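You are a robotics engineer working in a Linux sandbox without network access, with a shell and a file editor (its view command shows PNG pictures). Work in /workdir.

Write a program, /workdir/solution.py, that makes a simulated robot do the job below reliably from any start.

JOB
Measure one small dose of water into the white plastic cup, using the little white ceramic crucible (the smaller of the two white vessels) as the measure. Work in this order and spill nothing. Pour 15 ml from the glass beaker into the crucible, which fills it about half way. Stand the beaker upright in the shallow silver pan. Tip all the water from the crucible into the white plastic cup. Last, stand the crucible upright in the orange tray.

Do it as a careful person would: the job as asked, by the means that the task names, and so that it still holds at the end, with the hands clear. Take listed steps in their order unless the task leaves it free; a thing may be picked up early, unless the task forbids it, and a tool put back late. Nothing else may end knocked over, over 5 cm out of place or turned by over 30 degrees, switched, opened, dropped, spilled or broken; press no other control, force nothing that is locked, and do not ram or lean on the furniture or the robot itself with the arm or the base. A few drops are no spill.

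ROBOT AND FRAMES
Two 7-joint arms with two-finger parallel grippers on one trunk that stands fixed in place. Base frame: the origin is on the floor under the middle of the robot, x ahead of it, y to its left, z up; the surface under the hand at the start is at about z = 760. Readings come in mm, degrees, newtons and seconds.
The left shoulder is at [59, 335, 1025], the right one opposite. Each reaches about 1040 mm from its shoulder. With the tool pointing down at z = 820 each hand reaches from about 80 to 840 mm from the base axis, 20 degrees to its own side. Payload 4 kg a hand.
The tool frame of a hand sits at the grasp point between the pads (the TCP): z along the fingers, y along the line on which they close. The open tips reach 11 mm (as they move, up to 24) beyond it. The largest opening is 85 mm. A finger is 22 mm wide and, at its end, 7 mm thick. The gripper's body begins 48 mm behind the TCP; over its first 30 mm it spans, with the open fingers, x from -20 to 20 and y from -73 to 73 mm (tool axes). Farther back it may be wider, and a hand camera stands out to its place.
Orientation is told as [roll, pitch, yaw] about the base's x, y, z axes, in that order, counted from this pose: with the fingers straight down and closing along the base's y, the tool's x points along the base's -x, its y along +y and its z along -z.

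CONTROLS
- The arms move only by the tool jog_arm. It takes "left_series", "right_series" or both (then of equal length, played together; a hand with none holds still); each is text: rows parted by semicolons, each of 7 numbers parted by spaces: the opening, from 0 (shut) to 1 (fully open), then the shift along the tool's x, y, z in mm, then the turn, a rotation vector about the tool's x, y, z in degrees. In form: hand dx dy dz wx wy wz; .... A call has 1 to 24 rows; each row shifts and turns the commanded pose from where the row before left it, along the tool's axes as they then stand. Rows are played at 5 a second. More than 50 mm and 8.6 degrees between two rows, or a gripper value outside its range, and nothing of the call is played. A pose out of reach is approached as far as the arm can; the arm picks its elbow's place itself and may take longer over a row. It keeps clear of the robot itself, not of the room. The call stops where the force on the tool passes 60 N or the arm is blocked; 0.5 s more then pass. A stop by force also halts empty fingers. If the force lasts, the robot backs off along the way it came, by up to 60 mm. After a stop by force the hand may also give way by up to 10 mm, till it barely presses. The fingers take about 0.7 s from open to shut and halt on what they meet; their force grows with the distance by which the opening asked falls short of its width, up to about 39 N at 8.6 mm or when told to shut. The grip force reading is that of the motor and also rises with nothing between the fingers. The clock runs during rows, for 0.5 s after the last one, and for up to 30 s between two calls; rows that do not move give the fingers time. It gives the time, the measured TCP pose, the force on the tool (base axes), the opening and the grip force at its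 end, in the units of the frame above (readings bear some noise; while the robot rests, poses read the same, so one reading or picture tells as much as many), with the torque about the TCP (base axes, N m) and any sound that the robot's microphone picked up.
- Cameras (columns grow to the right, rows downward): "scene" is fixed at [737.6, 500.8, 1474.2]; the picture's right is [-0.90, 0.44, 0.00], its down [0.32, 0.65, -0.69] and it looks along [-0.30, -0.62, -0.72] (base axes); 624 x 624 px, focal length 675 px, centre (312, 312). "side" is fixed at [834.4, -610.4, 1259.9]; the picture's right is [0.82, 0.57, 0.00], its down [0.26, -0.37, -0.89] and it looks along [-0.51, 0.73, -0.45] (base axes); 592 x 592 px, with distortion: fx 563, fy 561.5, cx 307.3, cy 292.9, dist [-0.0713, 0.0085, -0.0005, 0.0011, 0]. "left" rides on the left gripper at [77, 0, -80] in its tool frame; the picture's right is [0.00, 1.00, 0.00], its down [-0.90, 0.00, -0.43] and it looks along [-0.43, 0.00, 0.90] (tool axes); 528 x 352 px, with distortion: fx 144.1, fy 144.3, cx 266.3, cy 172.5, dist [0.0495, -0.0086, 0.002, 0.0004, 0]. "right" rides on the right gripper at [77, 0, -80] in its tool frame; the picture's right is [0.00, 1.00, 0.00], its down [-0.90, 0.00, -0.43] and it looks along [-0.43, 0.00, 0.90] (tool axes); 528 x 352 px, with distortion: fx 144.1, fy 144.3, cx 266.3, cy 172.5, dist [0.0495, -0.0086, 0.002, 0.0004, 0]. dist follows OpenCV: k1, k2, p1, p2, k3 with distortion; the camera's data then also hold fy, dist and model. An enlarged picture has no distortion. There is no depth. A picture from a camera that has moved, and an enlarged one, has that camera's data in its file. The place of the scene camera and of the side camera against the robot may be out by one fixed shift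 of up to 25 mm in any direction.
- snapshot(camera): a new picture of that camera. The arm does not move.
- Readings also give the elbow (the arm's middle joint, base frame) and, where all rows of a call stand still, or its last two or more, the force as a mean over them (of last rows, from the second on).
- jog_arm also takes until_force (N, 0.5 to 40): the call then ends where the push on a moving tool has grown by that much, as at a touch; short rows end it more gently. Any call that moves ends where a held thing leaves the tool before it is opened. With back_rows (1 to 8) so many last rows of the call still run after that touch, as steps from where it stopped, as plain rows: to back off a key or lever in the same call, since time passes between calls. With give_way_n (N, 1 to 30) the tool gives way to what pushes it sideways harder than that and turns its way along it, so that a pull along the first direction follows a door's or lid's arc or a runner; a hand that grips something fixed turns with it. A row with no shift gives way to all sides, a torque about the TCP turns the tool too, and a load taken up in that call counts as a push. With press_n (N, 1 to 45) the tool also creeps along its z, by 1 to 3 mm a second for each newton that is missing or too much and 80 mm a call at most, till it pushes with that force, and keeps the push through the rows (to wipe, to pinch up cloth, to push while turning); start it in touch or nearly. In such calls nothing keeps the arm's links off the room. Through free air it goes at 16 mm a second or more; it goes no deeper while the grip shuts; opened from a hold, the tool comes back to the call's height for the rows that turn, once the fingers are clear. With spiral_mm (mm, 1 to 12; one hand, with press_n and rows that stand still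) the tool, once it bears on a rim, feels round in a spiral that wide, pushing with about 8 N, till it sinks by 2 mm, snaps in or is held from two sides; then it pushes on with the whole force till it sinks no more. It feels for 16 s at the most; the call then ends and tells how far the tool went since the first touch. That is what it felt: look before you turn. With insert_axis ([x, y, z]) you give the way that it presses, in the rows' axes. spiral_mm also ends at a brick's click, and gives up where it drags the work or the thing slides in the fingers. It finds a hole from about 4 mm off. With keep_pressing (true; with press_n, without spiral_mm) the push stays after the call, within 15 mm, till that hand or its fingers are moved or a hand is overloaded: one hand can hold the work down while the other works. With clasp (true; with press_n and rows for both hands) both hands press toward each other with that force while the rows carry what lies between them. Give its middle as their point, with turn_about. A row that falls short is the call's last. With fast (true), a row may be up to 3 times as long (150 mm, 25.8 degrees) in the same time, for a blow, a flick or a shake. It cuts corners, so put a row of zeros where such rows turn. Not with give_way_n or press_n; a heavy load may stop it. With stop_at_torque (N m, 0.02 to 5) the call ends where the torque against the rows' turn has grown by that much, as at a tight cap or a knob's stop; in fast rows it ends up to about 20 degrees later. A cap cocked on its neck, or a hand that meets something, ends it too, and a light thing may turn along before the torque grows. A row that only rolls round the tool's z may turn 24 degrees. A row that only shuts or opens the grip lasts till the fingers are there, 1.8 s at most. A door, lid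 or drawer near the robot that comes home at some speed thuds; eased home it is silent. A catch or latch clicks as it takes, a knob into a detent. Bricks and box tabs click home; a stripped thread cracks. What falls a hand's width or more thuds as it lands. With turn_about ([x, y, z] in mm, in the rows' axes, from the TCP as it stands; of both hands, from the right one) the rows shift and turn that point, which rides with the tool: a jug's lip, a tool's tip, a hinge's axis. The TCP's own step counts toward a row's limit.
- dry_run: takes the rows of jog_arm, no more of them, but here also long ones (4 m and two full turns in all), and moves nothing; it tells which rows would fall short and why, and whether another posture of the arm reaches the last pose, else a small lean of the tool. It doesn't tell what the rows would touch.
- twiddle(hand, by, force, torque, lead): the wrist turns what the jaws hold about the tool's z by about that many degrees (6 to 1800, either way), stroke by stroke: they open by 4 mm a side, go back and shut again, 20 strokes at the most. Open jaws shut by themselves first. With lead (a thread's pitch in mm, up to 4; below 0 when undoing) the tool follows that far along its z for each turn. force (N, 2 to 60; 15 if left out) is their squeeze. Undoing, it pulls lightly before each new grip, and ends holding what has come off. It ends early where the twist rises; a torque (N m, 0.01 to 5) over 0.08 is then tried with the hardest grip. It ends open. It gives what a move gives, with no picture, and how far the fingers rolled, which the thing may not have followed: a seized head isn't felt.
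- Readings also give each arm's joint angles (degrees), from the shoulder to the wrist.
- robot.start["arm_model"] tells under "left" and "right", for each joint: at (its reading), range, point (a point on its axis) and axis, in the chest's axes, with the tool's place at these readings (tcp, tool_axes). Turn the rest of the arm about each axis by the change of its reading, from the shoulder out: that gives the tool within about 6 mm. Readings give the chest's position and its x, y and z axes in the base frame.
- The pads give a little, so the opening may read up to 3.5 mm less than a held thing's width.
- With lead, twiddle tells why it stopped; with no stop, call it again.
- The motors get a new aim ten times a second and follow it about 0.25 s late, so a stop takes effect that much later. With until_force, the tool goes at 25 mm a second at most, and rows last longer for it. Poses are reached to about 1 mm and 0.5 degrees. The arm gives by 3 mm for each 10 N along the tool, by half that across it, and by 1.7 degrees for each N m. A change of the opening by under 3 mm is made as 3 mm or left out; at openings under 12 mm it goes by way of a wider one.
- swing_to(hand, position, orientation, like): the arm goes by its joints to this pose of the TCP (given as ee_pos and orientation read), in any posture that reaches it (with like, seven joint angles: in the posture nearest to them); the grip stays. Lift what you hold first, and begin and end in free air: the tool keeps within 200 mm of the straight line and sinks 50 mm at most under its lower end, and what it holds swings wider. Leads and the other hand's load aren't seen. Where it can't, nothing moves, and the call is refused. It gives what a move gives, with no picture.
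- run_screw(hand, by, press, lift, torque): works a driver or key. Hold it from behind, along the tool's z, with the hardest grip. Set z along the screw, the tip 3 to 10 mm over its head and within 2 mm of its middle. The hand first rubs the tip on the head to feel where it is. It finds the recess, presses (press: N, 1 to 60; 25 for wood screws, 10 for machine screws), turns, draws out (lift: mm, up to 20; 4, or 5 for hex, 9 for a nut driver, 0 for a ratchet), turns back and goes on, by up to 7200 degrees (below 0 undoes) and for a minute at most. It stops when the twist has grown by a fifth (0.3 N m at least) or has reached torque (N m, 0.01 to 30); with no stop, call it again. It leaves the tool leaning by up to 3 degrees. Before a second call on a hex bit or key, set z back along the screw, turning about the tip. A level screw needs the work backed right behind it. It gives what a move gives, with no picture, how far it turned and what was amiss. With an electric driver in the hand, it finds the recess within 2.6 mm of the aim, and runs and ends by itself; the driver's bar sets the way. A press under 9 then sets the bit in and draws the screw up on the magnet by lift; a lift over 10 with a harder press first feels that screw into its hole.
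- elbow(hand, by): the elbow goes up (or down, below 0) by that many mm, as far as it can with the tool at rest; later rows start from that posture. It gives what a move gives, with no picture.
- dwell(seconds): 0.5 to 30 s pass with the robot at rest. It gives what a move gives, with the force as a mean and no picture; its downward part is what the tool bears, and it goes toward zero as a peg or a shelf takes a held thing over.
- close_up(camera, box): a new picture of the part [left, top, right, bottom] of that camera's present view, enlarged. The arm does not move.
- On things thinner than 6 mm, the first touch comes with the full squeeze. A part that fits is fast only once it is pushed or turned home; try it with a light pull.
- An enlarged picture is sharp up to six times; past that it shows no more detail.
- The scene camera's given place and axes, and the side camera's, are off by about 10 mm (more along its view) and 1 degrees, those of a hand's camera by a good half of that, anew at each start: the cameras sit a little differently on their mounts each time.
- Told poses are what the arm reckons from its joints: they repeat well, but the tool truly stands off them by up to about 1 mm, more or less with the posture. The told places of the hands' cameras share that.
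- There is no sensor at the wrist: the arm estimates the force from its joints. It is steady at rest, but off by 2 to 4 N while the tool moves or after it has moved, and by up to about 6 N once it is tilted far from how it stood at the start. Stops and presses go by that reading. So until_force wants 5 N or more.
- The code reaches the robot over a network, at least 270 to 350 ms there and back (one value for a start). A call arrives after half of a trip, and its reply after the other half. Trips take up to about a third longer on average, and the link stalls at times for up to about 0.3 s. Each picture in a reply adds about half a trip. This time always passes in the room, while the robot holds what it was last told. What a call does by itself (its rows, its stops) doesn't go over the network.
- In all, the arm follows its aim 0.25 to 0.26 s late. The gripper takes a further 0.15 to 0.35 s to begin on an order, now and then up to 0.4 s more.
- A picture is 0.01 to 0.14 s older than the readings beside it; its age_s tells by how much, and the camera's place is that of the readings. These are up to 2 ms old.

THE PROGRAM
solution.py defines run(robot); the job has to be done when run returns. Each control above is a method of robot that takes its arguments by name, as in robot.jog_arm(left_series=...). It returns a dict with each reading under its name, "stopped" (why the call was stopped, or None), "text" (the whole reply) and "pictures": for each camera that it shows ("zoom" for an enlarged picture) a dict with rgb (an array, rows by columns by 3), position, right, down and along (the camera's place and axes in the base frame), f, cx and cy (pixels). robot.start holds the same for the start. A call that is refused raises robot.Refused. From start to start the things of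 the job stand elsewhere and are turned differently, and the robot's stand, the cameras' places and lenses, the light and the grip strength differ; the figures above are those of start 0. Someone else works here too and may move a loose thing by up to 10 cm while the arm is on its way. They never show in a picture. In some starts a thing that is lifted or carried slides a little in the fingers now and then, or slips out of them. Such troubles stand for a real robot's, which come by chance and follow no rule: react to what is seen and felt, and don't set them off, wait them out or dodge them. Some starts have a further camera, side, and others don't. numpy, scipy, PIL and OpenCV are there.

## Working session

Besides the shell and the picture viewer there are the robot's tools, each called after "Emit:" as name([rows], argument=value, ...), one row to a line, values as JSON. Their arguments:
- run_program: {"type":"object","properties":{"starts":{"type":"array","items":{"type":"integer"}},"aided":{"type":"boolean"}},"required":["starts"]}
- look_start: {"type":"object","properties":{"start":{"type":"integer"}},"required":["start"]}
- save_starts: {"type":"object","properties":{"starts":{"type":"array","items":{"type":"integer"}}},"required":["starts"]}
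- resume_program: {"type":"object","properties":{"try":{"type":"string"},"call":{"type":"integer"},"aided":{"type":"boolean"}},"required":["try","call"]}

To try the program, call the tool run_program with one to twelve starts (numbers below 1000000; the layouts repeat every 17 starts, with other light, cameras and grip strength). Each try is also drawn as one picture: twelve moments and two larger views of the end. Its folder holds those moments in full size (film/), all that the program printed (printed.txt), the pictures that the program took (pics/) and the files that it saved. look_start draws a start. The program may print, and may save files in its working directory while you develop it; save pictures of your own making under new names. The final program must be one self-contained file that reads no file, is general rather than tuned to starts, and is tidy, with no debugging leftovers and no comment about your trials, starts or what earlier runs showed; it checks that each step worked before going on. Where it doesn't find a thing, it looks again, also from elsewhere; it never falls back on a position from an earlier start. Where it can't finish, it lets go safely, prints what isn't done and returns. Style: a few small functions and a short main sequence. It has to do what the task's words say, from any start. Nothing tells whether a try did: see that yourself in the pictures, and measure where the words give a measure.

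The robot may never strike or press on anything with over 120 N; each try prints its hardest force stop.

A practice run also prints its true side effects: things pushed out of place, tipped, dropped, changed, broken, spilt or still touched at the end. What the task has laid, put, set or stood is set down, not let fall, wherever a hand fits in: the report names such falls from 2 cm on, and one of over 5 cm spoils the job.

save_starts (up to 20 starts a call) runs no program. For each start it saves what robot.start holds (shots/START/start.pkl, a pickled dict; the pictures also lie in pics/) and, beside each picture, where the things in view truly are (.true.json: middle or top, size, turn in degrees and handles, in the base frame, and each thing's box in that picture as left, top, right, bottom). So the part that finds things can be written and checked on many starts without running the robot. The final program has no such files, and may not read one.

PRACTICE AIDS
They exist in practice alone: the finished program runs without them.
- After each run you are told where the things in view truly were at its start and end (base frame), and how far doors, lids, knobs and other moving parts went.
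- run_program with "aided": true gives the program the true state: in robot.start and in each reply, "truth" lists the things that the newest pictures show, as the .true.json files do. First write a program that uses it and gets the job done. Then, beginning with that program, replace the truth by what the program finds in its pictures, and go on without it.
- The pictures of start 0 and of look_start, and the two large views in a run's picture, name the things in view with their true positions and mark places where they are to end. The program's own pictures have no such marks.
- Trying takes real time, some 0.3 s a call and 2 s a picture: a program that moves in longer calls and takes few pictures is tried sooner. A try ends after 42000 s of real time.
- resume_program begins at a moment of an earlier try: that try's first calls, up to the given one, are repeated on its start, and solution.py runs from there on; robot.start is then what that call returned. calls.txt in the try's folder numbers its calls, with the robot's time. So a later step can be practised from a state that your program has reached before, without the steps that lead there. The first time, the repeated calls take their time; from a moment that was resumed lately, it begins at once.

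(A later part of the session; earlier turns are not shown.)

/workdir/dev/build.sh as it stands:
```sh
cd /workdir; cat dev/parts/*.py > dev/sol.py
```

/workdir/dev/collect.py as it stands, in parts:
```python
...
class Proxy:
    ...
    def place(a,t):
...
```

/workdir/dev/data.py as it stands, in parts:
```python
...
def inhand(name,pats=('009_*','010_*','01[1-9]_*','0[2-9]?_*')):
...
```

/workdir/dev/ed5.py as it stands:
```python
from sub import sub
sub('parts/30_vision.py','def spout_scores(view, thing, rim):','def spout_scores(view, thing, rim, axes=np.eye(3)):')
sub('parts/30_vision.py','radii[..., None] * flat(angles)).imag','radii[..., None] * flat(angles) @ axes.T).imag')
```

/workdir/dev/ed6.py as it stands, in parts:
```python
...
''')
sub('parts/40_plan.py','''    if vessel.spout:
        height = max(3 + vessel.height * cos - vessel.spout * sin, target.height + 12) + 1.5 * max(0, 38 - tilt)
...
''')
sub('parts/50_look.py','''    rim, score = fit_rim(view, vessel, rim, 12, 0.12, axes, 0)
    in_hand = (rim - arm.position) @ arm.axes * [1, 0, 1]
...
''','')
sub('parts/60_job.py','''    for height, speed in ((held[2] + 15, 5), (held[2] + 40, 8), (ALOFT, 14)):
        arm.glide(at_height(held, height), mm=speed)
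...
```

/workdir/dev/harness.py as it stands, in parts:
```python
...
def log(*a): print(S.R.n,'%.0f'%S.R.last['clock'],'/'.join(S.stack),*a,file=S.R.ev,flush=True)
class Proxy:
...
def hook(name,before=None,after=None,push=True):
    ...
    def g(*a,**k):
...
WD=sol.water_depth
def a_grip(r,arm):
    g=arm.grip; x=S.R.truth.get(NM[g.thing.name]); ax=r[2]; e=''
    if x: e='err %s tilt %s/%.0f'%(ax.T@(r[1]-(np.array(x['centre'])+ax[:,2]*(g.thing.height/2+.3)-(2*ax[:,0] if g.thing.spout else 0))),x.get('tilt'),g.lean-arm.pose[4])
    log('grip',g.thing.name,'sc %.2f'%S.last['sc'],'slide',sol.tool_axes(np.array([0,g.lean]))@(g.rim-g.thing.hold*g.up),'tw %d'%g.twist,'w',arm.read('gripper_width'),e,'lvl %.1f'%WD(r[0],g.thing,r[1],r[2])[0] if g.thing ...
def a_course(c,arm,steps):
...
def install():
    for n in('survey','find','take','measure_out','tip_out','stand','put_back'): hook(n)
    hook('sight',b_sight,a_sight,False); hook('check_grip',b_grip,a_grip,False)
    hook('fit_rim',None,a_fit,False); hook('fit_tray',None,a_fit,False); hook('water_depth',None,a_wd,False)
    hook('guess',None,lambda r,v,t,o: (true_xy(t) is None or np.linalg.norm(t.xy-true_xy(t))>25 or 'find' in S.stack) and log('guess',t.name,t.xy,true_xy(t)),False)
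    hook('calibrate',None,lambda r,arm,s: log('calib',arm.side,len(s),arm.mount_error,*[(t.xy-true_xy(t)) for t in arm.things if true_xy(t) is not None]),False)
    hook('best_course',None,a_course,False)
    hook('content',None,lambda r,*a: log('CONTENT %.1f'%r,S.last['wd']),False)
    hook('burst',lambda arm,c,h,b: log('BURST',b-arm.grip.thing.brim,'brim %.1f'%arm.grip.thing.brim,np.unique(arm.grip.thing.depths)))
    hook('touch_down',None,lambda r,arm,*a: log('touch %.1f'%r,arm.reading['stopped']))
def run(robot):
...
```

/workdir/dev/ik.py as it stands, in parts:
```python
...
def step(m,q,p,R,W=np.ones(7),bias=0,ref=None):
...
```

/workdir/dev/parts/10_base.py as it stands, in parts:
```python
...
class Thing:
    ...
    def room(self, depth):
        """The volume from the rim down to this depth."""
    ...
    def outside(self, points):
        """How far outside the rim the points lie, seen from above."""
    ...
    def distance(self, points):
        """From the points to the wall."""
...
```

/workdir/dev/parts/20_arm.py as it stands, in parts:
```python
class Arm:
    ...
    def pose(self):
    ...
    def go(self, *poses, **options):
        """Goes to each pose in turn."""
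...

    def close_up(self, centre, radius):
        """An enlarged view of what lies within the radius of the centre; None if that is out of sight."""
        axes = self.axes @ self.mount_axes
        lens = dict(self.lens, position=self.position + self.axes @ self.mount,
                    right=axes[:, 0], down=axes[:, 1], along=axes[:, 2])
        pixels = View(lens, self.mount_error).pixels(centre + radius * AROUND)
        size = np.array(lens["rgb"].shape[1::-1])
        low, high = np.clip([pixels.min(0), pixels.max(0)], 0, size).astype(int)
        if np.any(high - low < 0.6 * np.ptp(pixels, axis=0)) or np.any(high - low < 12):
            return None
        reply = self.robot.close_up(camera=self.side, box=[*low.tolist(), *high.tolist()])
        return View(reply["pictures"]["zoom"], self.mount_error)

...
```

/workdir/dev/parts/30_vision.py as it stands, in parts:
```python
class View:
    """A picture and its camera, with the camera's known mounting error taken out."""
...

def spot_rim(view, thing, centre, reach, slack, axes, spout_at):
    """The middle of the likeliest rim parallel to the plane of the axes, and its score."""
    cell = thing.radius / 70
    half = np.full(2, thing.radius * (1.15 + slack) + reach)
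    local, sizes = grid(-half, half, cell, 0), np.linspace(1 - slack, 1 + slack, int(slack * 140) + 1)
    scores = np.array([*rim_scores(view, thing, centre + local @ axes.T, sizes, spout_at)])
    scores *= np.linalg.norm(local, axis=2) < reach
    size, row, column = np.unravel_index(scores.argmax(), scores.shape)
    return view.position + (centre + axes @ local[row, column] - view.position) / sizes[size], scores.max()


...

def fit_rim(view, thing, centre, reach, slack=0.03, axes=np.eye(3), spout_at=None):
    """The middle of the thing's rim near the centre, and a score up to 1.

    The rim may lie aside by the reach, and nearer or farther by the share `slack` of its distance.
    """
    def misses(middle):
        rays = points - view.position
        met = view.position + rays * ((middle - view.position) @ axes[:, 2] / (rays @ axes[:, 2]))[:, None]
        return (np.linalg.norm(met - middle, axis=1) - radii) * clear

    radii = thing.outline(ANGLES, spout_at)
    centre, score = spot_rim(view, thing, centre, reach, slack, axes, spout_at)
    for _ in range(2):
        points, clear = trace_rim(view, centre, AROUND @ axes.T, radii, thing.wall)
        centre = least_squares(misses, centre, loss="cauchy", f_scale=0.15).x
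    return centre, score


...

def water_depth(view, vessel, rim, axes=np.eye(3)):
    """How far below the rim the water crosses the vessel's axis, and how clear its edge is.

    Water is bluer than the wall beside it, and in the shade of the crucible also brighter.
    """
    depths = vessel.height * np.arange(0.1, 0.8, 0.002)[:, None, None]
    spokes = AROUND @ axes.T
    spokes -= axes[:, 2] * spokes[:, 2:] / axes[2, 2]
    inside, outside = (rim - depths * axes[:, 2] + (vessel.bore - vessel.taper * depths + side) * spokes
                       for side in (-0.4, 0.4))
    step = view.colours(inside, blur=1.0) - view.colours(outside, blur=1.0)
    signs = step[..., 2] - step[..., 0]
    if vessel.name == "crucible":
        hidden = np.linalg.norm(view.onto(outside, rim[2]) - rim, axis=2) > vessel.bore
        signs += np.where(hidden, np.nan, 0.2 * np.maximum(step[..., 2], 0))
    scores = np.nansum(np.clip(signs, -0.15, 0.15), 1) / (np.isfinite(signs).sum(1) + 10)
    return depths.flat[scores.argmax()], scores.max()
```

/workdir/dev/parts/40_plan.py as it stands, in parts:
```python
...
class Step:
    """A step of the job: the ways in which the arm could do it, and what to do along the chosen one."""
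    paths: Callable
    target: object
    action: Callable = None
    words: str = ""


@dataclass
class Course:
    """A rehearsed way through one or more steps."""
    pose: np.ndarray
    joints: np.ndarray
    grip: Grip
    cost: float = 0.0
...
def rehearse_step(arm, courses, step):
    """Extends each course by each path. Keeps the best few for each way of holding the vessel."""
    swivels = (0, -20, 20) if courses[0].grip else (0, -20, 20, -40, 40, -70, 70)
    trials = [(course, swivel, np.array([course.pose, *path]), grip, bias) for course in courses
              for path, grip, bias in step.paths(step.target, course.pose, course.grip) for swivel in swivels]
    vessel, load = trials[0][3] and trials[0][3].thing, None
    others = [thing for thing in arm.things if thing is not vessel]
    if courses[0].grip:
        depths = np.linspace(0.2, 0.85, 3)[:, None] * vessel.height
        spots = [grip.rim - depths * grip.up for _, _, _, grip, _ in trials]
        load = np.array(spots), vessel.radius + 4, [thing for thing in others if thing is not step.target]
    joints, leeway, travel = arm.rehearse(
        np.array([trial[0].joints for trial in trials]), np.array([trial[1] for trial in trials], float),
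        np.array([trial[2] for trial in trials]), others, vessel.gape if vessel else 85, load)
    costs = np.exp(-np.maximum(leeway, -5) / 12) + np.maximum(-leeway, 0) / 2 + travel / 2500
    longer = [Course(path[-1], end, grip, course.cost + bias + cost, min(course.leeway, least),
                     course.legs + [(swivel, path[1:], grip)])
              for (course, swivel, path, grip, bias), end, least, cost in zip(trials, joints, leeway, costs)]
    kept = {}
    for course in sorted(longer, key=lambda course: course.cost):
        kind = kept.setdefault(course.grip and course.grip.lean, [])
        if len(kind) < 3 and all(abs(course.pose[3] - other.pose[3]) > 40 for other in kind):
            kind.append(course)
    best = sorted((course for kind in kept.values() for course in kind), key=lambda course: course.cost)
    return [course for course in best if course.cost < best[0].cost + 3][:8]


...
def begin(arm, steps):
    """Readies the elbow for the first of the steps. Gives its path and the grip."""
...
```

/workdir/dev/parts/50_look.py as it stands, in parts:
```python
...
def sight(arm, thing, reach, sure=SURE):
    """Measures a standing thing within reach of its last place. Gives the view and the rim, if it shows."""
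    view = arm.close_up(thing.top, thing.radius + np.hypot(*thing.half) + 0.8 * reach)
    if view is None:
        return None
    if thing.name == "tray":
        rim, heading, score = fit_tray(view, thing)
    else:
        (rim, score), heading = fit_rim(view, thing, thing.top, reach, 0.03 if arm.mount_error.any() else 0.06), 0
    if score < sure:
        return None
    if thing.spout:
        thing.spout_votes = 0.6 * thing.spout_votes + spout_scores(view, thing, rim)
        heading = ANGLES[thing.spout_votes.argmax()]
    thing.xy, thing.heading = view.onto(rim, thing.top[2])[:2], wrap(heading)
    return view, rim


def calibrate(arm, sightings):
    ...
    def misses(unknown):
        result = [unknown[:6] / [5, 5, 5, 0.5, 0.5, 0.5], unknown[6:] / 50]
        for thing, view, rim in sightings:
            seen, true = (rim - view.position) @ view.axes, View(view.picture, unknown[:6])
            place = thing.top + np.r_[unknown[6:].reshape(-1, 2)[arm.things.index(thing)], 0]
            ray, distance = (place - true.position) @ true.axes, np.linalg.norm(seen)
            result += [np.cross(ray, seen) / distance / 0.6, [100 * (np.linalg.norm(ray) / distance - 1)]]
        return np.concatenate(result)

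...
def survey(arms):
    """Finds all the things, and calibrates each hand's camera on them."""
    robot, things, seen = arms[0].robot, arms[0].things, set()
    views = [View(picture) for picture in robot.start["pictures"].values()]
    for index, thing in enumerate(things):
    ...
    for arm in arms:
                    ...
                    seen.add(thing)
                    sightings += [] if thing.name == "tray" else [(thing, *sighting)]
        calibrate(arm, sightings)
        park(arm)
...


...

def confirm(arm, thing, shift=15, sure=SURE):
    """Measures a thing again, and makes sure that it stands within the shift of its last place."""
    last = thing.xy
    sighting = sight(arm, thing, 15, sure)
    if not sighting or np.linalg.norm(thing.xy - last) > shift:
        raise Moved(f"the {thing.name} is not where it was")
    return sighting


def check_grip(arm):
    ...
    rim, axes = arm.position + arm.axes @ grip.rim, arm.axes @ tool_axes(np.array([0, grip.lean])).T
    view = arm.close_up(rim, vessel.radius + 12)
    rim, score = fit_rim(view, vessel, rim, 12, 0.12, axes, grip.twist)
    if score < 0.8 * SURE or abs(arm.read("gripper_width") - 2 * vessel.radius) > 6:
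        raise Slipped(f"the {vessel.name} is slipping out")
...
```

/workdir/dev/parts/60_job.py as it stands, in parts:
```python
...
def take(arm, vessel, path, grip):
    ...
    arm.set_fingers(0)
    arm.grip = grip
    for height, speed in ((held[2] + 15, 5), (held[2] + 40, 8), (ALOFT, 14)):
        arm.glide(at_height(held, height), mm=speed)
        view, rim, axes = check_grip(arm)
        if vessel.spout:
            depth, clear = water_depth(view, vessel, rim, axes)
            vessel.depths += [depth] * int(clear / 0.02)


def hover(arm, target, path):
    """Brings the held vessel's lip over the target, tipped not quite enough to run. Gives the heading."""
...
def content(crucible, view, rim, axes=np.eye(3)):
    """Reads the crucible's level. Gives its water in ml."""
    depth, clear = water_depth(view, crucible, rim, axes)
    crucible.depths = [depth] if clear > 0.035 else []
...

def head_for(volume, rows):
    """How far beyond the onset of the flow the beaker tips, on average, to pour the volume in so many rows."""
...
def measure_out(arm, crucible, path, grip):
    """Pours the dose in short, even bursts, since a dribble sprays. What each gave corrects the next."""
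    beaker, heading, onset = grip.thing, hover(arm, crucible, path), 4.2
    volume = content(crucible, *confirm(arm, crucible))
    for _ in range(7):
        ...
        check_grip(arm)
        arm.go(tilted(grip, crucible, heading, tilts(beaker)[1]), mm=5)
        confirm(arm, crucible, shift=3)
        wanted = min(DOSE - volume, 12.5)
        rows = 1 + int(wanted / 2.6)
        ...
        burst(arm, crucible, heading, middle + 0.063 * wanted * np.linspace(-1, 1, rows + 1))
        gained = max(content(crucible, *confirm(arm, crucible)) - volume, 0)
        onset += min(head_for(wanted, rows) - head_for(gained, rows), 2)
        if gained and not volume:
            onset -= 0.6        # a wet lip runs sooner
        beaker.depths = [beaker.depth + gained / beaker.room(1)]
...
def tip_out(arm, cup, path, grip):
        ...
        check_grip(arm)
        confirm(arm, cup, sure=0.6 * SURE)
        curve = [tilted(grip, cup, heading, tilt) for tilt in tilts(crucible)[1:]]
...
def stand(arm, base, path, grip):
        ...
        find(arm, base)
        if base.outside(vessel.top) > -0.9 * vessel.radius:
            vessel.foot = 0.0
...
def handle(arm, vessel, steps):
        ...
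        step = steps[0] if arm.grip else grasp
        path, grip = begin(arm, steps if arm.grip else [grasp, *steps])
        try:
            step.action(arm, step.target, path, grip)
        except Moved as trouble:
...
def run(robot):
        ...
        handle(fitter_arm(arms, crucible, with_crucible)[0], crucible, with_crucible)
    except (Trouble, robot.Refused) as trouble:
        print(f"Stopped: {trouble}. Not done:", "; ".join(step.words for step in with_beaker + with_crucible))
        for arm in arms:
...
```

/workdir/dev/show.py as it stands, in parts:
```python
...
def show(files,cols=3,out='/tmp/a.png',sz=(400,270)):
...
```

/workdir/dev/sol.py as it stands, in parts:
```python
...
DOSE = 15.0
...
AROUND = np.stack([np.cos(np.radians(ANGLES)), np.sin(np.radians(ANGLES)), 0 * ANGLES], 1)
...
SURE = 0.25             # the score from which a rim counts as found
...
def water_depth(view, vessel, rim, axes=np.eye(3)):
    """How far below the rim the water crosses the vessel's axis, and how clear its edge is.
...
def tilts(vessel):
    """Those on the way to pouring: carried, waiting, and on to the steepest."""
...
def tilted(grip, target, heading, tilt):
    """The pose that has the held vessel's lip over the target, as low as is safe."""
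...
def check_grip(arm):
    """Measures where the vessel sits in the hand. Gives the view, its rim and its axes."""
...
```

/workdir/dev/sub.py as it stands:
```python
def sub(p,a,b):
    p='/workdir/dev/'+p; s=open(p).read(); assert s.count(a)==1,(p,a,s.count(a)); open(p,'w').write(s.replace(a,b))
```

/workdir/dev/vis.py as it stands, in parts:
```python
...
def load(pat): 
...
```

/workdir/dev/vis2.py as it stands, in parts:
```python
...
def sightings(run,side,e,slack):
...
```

```bash
cd /workdir/dev; cat > ed7.py <<'E'
from sub import sub
sub('parts/20_arm.py','''    def close_up(self, centre, radius):
        """An enlarged view of what lies within the radius of the centre; None if that is out of sight."""
        axes = self.axes @ self.mount_axes
        lens = dict(self.lens, position=self.position + self.axes @ self.mount,
                    right=axes[:, 0], down=axes[:, 1], along=axes[:, 2])
        pixels = View(lens, self.mount_error).pixels(centre + radius * AROUND)
''','''    def close_up(self, centre, radius, axes=np.eye(3)):
        """An enlarged view of a disc in the plane of the axes; None if that is out of sight."""
        lens = dict(self.lens, position=self.position + self.axes @ self.mount)
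        lens["right"], lens["down"], lens["along"] = (self.axes @ self.mount_axes).T
        pixels = View(lens, self.mount_error).pixels(centre + radius * AROUND @ axes.T)
''')
sub('parts/30_vision.py','''def spot_rim(view, thing, centre, reach, slack, axes, spout_at):
    """The middle of the likeliest rim parallel to the plane of the axes, and its score."""
    cell = thing.radius / 70
''','''def spot_rim(view, thing, centre, reach, slack, axes, spout_at):
    """The middle of the likeliest rim parallel to the plane of the axes, and its score, allowing for glare."""
    cell, slack = thing.radius / 70, slack / np.linalg.norm(centre - view.position)
    glare = np.mean(view.picture["rgb"].min(2) > 250)
''')
sub('parts/30_vision.py','''    scores *= np.linalg.norm(local, axis=2) < reach
''','''    scores *= (np.linalg.norm(local, axis=2) < reach) / (1 - 0.4 * glare)
''')
sub('parts/30_vision.py','''np.linspace(1 - slack, 1 + slack, int(slack * 140) + 1)''','''np.linspace(1 - slack, 1 + slack, int(slack * 140) + 2)''')
sub('parts/30_vision.py','''def fit_rim(view, thing, centre, reach, slack=0.03, axes=np.eye(3), spout_at=None):
    """The middle of the thing's rim near the centre, and a score up to 1.

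    The rim may lie aside by the reach, and nearer or farther by the share `slack` of its distance.
    """''','''def fit_rim(view, thing, centre, reach, slack, axes=np.eye(3), spout_at=None):
    """The middle of the thing's rim near the centre, and a score up to 1.

    The rim may lie aside by the reach, and nearer or farther by the slack.
    """''')
sub('parts/50_look.py','''        (rim, score), heading = fit_rim(view, thing, thing.top, reach, 0.03 if arm.mount_error.any() else 0.06), 0
''','''        (rim, score), heading = fit_rim(view, thing, thing.top, reach, 7 if arm.mount_error.any() else 16), 0
''')
sub('parts/50_look.py','''            result += [np.cross(ray, seen) / distance / 0.6, [100 * (np.linalg.norm(ray) / distance - 1)]]
''','''            aside, beyond = np.cross(ray, seen) / distance / 0.6, 100 * (np.linalg.norm(ray) / distance - 1)
            result.append(0.3 * aside if thing.name == "tray" else np.r_[aside, beyond])
''')
sub('parts/50_look.py','''                    sightings += [] if thing.name == "tray" else [(thing, *sighting)]
''','''                    sightings.append((thing, *sighting))
''')
sub('parts/50_look.py','''def confirm(arm, thing, shift=15, sure=SURE):
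    """Measures a thing again, and makes sure that it stands within the shift of its last place."""
    last = thing.xy
    sighting = sight(arm, thing, 15, sure)
    if not sighting or np.linalg.norm(thing.xy - last) > shift:
        raise''','''def confirm(arm, thing, shift=15):
    """Measures a thing again, and makes sure that it stands within the shift of its last place.

    The closer it has to be, the fainter it may show.
    """
    last = thing.xy
    sighting = sight(arm, thing, 15, SURE * (0.4 + shift / 25))
    if not sighting or np.linalg.norm(thing.xy - last) > shift:
        thing.xy = last
        raise''')
sub('parts/50_look.py','''    view = arm.close_up(rim, vessel.radius + 12)
    rim, score = fit_rim(view, vessel, rim, 12, 0.12, axes, grip.twist)
''','''    view = arm.close_up(rim, vessel.radius + 12, axes)
    rim, score = fit_rim(view, vessel, rim, 12, 11, axes, grip.twist) if view else (rim, 0)
''')
sub('parts/60_job.py','''    arm.grip = grip
    for height''','''    arm.grip, grip.lean = grip, arm.pose[4]
    for height''')
sub('parts/60_job.py','''def head_for(''','''def gauge(arm, crucible, heading):
    """The crucible's water, read with the beaker tipped so little that the camera looks well into it."""
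    tilt = min(tilts(arm.grip.thing)[1], arm.grip.lean + 15)
    arm.go(tilted(arm.grip, crucible, heading, tilt), mm=12, degrees=3)
    return content(crucible, *confirm(arm, crucible, shift=8))


def head_for(''')
sub('parts/60_job.py','''hover(arm, crucible, path), 4.2
    volume = content(crucible, *confirm(arm, crucible))''','''hover(arm, crucible, path), 3.5
    volume = gauge(arm, crucible, heading)''')
sub('parts/60_job.py','''        arm.go(tilted(grip, crucible, heading, tilts(beaker)[1]), mm=5)
        confirm(arm, crucible, shift=3)
        wanted = min(DOSE - volume, 12.5)''','''        arm.go(tilted(grip, crucible, heading, tilts(beaker)[1]), mm=8, degrees=3)
        confirm(arm, crucible, shift=3)
        wanted = min(DOSE - volume, 12)''')
sub('parts/60_job.py','''content(crucible, *confirm(arm, crucible)) - volume''','''gauge(arm, crucible, heading) - volume''')
sub('parts/60_job.py','onset -= 0.6 ','onset -= 0.4 ')
sub('parts/60_job.py','confirm(arm, cup, sure=0.6 * SURE)','confirm(arm, cup, shift=6)')
sub('parts/60_job.py','base.outside(vessel.top) > -0.9 * vessel.radius','base.outside(vessel.top) > 0')
sub('parts/60_job.py','''    except (Trouble, robot.Refused) as trouble:
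''','''    except Exception as trouble:        # whatever went wrong, the hands are emptied safely
''')
E
python3 ed7.py; sh build.sh; grep -n "fit_rim" *.py | grep -v "^sol\|^ed\|^vis" | cut -c1-60 | head -20
```

```text
harness.py:68:    hook('fit_rim',None,a_fit,False); hook('fi
inh.py:15:        c,sc=fit_rim(v,t,p+R@rim,12,.12,ax,0)
inh2.py:17:        c,sc=fit_rim(v,t,*a)
lvl.py:17:        v=View(L(f'/workdir/runs/007_start{s}/{n}'
lvl.py:22:        v=View(L(f'/workdir/runs/007_start{s}/{n}'
lvl2.py:11:            c,sc=fit_rim(v,t,t.top,14,spout_at=t.
lvl2.py:15:            c,sc=fit_rim(v,t,p+R@rim,12,.12,ax,0)
lvl3.py:3:    v,t,ax=x['v'],x['t'],x['ax']; c,sc=fit_rim(v,t
lvl4.py:15:    c,sc=fit_rim(x['v'],x['t'],x['guess'],15)
lvl4.py:19:        c,sc=fit_rim(x['v'],x['t'],x['guess'],12,
lvl5.py:5:    v,t=x['v'],x['t']; c,sc=fit_rim(v,t,x['guess']
lvl5.py:6:    dd,k=water_depth(v,t,fit_rim(v,t,c,3,spout_at=
null1.py:9:    c,sc=fit_rim(x['v'],t,x['guess'],x['reach'])
null1.py:10:    c2,sc2=fit_rim(x['v'],t,x['guess'],x['reach'
null2.py:8:            c,sc=fit_rim(x['v'],t,x['guess'],15,s
ov.py:10:        run=os.path.dirname(d['f']); t=tru(d,d['tag
ov2.py:8:        v=View(d['pic'],G[run,side]); c,sc=fit_rim(
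ov3.py:9:    c,sc=fit_rim(v,t,p+R@rim,12,.12,ax,0); im=cv2.r
piv.py:17:    c,sc=fit_rim(x['v'],x['t'],x['guess'],12,.12,x
piv2.py:9:        c,sc=fit_rim(v,t,x['guess'],12,.12,ax,0)
```

```bash
cd /workdir/dev; cat > lvl6.py <<'E'
from data import *
last=None
for x in inhand('beaker',('019_*',)):
    if 'measu' not in x['f']: continue
    c,sc=fit_rim(x['v'],x['t'],x['guess'],12,11,x['ax'],0); d,k=water_depth(x['v'],x['t'],c,x['ax'])
    r=x['f'].split('/')[0]
    if r!=last: print('\n',r,end=' '); last=r; n=0
    n+=1
    if n<8: print('| t%.0f %.1f(%.0f) want %.1f'%(np.degrees(np.arccos(x['ax'][2,2])),d,k*1000,np.median(x['d']['ctx']['thing']['depths'])),end=' ')
E
python3 lvl6.py
```

```text
 019_start102 | t0 45.6(82) want 45.6 | t30 45.4(82) want 45.6 | t41 43.1(46) want 45.6 
 019_start103 | t0 45.4(47) want 45.2 | t30 45.4(32) want 45.2 | t0 44.8(43) want 45.2 | t30 45.4(29) want 45.2 | t0 45.4(58) want 45.2 | t29 45.6(31) want 45.2 | t0 45.2(45) want 45.2 
 019_start105 | t0 45.2(70) want 45.4 | t30 45.2(57) want 45.4 | t41 43.7(47) want 45.4 | t41 47.5(46) want 49.1 
 019_start107 | t0 45.2(88) want 45.6 | t30 45.6(75) want 45.6 | t41 43.3(42) want 45.6 
 019_start109 | t0 45.2(104) want 45.2 | t30 45.0(95) want 45.2 | t41 42.4(57) want 45.2 | t41 46.6(57) want 48.1 
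 019_start110 | t0 45.6(54) want 45.6 | t30 42.9(65) want 45.6 | t41 42.0(44) want 45.6 
 019_start111 | t0 45.2(53) want 45.4 | t30 44.7(39) want 45.4 | t41 42.0(21) want 45.4 
 019_start114 | t0 45.8(66) want 45.4 | t30 45.0(58) want 45.4 | t41 40.5(32) want 45.4 
 019_start115 | t0 45.2(47) want 45.4 | t30 46.2(26) want 45.4 | t41 42.4(10) want 45.4 | t41 46.0(10) want 48.8 
 019_start117 | t0 45.8(44) want 44.8 | t30 44.1(33) want 44.8 
 019_start27 | t0 45.8(72) want 45.6 | t30 44.7(85) want 45.6 | t41 42.8(61) want 45.6 
```

```bash
cd /workdir/dev; cat > lvl7.py <<'E'
from data import *
last=None
for x in inhand('crucible',('019_*',)):
    c,sc=fit_rim(x['v'],x['t'],x['guess'],12,11,x['ax']); d,k=water_depth(x['v'],x['t'],c,x['ax'])
    r=x['f'].split('/')[0]
    if r!=last: print('\n',r,'want %.1f'%np.median(x['d']['ctx']['thing']['depths']),end=' '); last=r; n=0
    n+=1
    if n<9: print('| t%.0f %.1f(%.0f) z%.1f'%(np.degrees(np.arccos(x['ax'][2,2])),d,k*1000,(x['ax'].T@(c-x['tc']))[2]),end=' ')
E
python3 lvl7.py
```

```text
 019_start102 want 10.6 | t0 10.1(116) z0.0 | t0 10.0(108) z-0.2 | t0 10.8(119) z-0.1 | t0 10.0(129) z-0.1 | t8 10.1(115) z0.2 | t19 10.1(101) z-0.4 | t19 10.6(2) z0.1 | t0 7.0(16) z0.2 
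 019_start105 want 12.6 | t0 12.6(125) z0.7 | t0 12.8(126) z0.6 | tnan 11.8(128) z0.9 | t0 11.9(122) z0.8 | t12 11.4(127) z1.6 | t23 12.1(113) z0.9 | t23 7.2(12) z1.0 | t0 4.0(12) z1.2 
 019_start107 want 10.0 | t0 9.4(62) z4.2 | t0 10.2(65) z3.9 | t0 9.6(63) z3.8 | t0 12.3(85) z3.3 | t7 10.1(67) z4.6 | t17 10.1(80) z4.3 | t18 9.8(13) z3.8 | t0 6.2(15) z0.5 
 019_start109 want 12.9 | t0 13.2(121) z1.5 | t0 12.9(117) z2.1 | t0 13.4(117) z2.4 | t0 13.7(127) z2.4 | t13 13.2(115) z1.8 | t24 13.1(121) z2.0 | t24 12.1(13) z2.4 | t0 17.7(3) z1.5 
 019_start110 want 9.8 | t0 10.0(102) z0.2 | t0 10.0(101) z-0.7 | t0 8.8(82) z-0.5 | t0 9.8(108) z-0.4 | t6 9.3(91) z0.1 | t17 9.6(78) z-0.2 | t17 14.1(-2) z0.6 | t0 17.6(2) z-0.6 
 019_start111 want 8.8 | t0 8.3(132) z1.4 | t1 8.2(134) z1.0 | t0 8.3(133) z1.0 | t0 9.3(133) z0.8 | t4 9.0(125) z1.5 | t15 8.5(127) z0.9 | t14 6.4(6) z0.9 | t0 17.6(7) z0.7 
 019_start114 want 11.3 | t0 11.8(128) z0.9 | t0 11.8(128) z0.9 | t0 11.1(122) z0.2 | t0 12.1(127) z0.5 | t9 11.2(116) z0.8 | t20 11.5(100) z0.5 | t20 7.4(2) z1.2 | t0 31.6(12) z0.2 
 019_start115 want 12.7 | t0 12.8(116) z-0.3 | t0 13.0(114) z-0.0 | t0 12.6(114) z0.5 | t0 12.1(113) z0.6 | t12 13.0(107) z0.3 | t23 13.1(100) z0.8 | t23 7.6(11) z1.1 | t0 7.0(1) z0.2 
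 019_start27 want 11.5 | t0 11.6(126) z0.5 | t0 11.3(122) z-0.1 | t0 12.0(132) z0.3 | t0 12.0(127) z0.7 | t10 11.8(117) z0.3 | t21 11.3(100) z0.5 | t21 19.1(4) z0.2 | t0 31.9(4) z-0.5 
```

```bash
cd /workdir/dev; cat > ed8.py <<'E'
from sub import sub
sub('parts/60_job.py','''        view, rim, axes = check_grip(arm)
        if vessel.spout:
            depth, clear = water_depth(view, vessel, rim, axes)
            vessel.depths += [depth] * int(clear / 0.02)
''','''        depth, clear = water_depth(vessel, *check_grip(arm))
        vessel.depths += [depth] * int(clear / 0.02)
''')
sub('parts/60_job.py','water_depth(view, crucible, rim, axes)','water_depth(crucible, view, rim, axes)')
sub('parts/30_vision.py','def water_depth(view, vessel, rim','def water_depth(vessel, view, rim')
sub('parts/60_job.py','''def head_for(''','''def loss(arm, crucible, heading):
    """What the beaker has lost, read while it is upright."""
    beaker = arm.grip.thing
    arm.go(tilted(arm.grip, crucible, heading, 0), mm=12, degrees=4)
    return (water_depth(beaker, *check_grip(arm))[0] - beaker.depth) * beaker.room(1)


def head_for(''')
sub('parts/60_job.py','''        gained = max(gauge(arm, crucible, heading) - volume, 0)
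''','''        level = gauge(arm, crucible, heading)
        gained = max(level - volume if level else loss(arm, crucible, heading), 0)
''')
sub('parts/60_job.py','''        if gained and not volume:
''','''        if volume < 2 < gained:
''')
sub('parts/60_job.py','''        path, grip = begin(arm, steps if arm.grip else [grasp, *steps])
''','''        path, grip = begin(arm, steps if arm.grip else [grasp, *steps])
        step.tried.append(path[2])
''')
sub('parts/40_plan.py','''    words: str = ""
''','''    words: str = ""
    tried: list = field(default_factory=list)

    def options(self, pose, grip):
        """Each path, its grip and its drawback, which grows if it has been tried time and again."""
        for path, then, drawback in self.paths(self.target, pose, grip):
            tries = sum(np.all(abs(path[2] - earlier)[3:] < [20, 5]) for earlier in self.tried)
            yield np.array([pose, *path]), then, drawback + max(tries - 1, 0) / 2
''')
sub('parts/40_plan.py','''    trials = [(course, swivel, np.array([course.pose, *path]), grip, bias) for course in courses
              for path, grip, bias in step.paths(step.target, course.pose, course.grip) for swivel in swivels]
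''','''    trials = [(course, swivel, *option) for course in courses
              for option in step.options(course.pose, course.grip) for swivel in swivels]
''')
sub('parts/40_plan.py','course.cost + bias + cost','course.cost + drawback + cost')
sub('parts/40_plan.py','for (course, swivel, path, grip, bias), end','for (course, swivel, path, grip, drawback), end')
sub('harness.py','WD(r[0],g.thing,r[1],r[2])','WD(g.thing,*r)')
sub('harness.py',"    hook('touch_down'","    hook('loss',None,lambda r,*a: log('LOSS %.1f'%r),False)\n    hook('touch_down'")
E
python3 ed8.py; sh build.sh; python3 -c "import sol"; cat ../solution.py
python3 - <<'E'
import glob,pickle,os,numpy as np
# which earlier tries had a thing displaced without the hand near it
for r in sorted(glob.glob('/workdir/runs/0*')):
    fs=sorted(glob.glob(r+'/p*.pkl'))
    if len(fs)<5: continue
    prev={}; out=[]
    for f in fs[::2]:
        try: d=pickle.load(open(f,'rb'))
        except Exception: continue
        if 'truth' not in d or not isinstance(d['truth'],dict): continue
        for n,x in d['truth'].items():
            if n not in('lab beaker','crucible','plastic cup','weighing pan','small sample tray') or 'centre' not in x: continue
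            c=np.array(x['centre'])
            if n in prev and np.linalg.norm(c[:2]-prev[n][:2])>15 and abs(c[2]-prev[n][2])<1: out+=[(os.path.basename(f)[:16],n,int(np.linalg.norm(c-prev[n])))]
            prev[n]=c
    out=[o for o in out if not(o[1] in('lab beaker','crucible') and o[0][5:10] in('measu','stand','tip_o'))]
    if out: print(os.path.basename(r),out[:3])
E
```

```text
import sys; sys.path.insert(0,'/workdir/dev')
from harness import run
009_start10 [('p088_near_left_c', 'lab beaker', 22)]
010_start1 [('p068_turned_righ', 'lab beaker', 239)]
010_start4 [('p109_turned_left', 'crucible', 139)]
010_start6 [('p101_shut_left_c', 'crucible', 59)]
012_start11 [('p118_find_left_.', 'lab beaker', 90), ('p135_find_left_.', 'lab beaker', 56), ('p150_find_left_.', 'lab beaker', 127)]
012_start27 [('p102_find_left_c', 'lab beaker', 138), ('p119_find_left_.', 'lab beaker', 73), ('p158_find_left_.', 'lab beaker', 291)]
019_start103 [('p111_find_right_', 'lab beaker', 28)]
```

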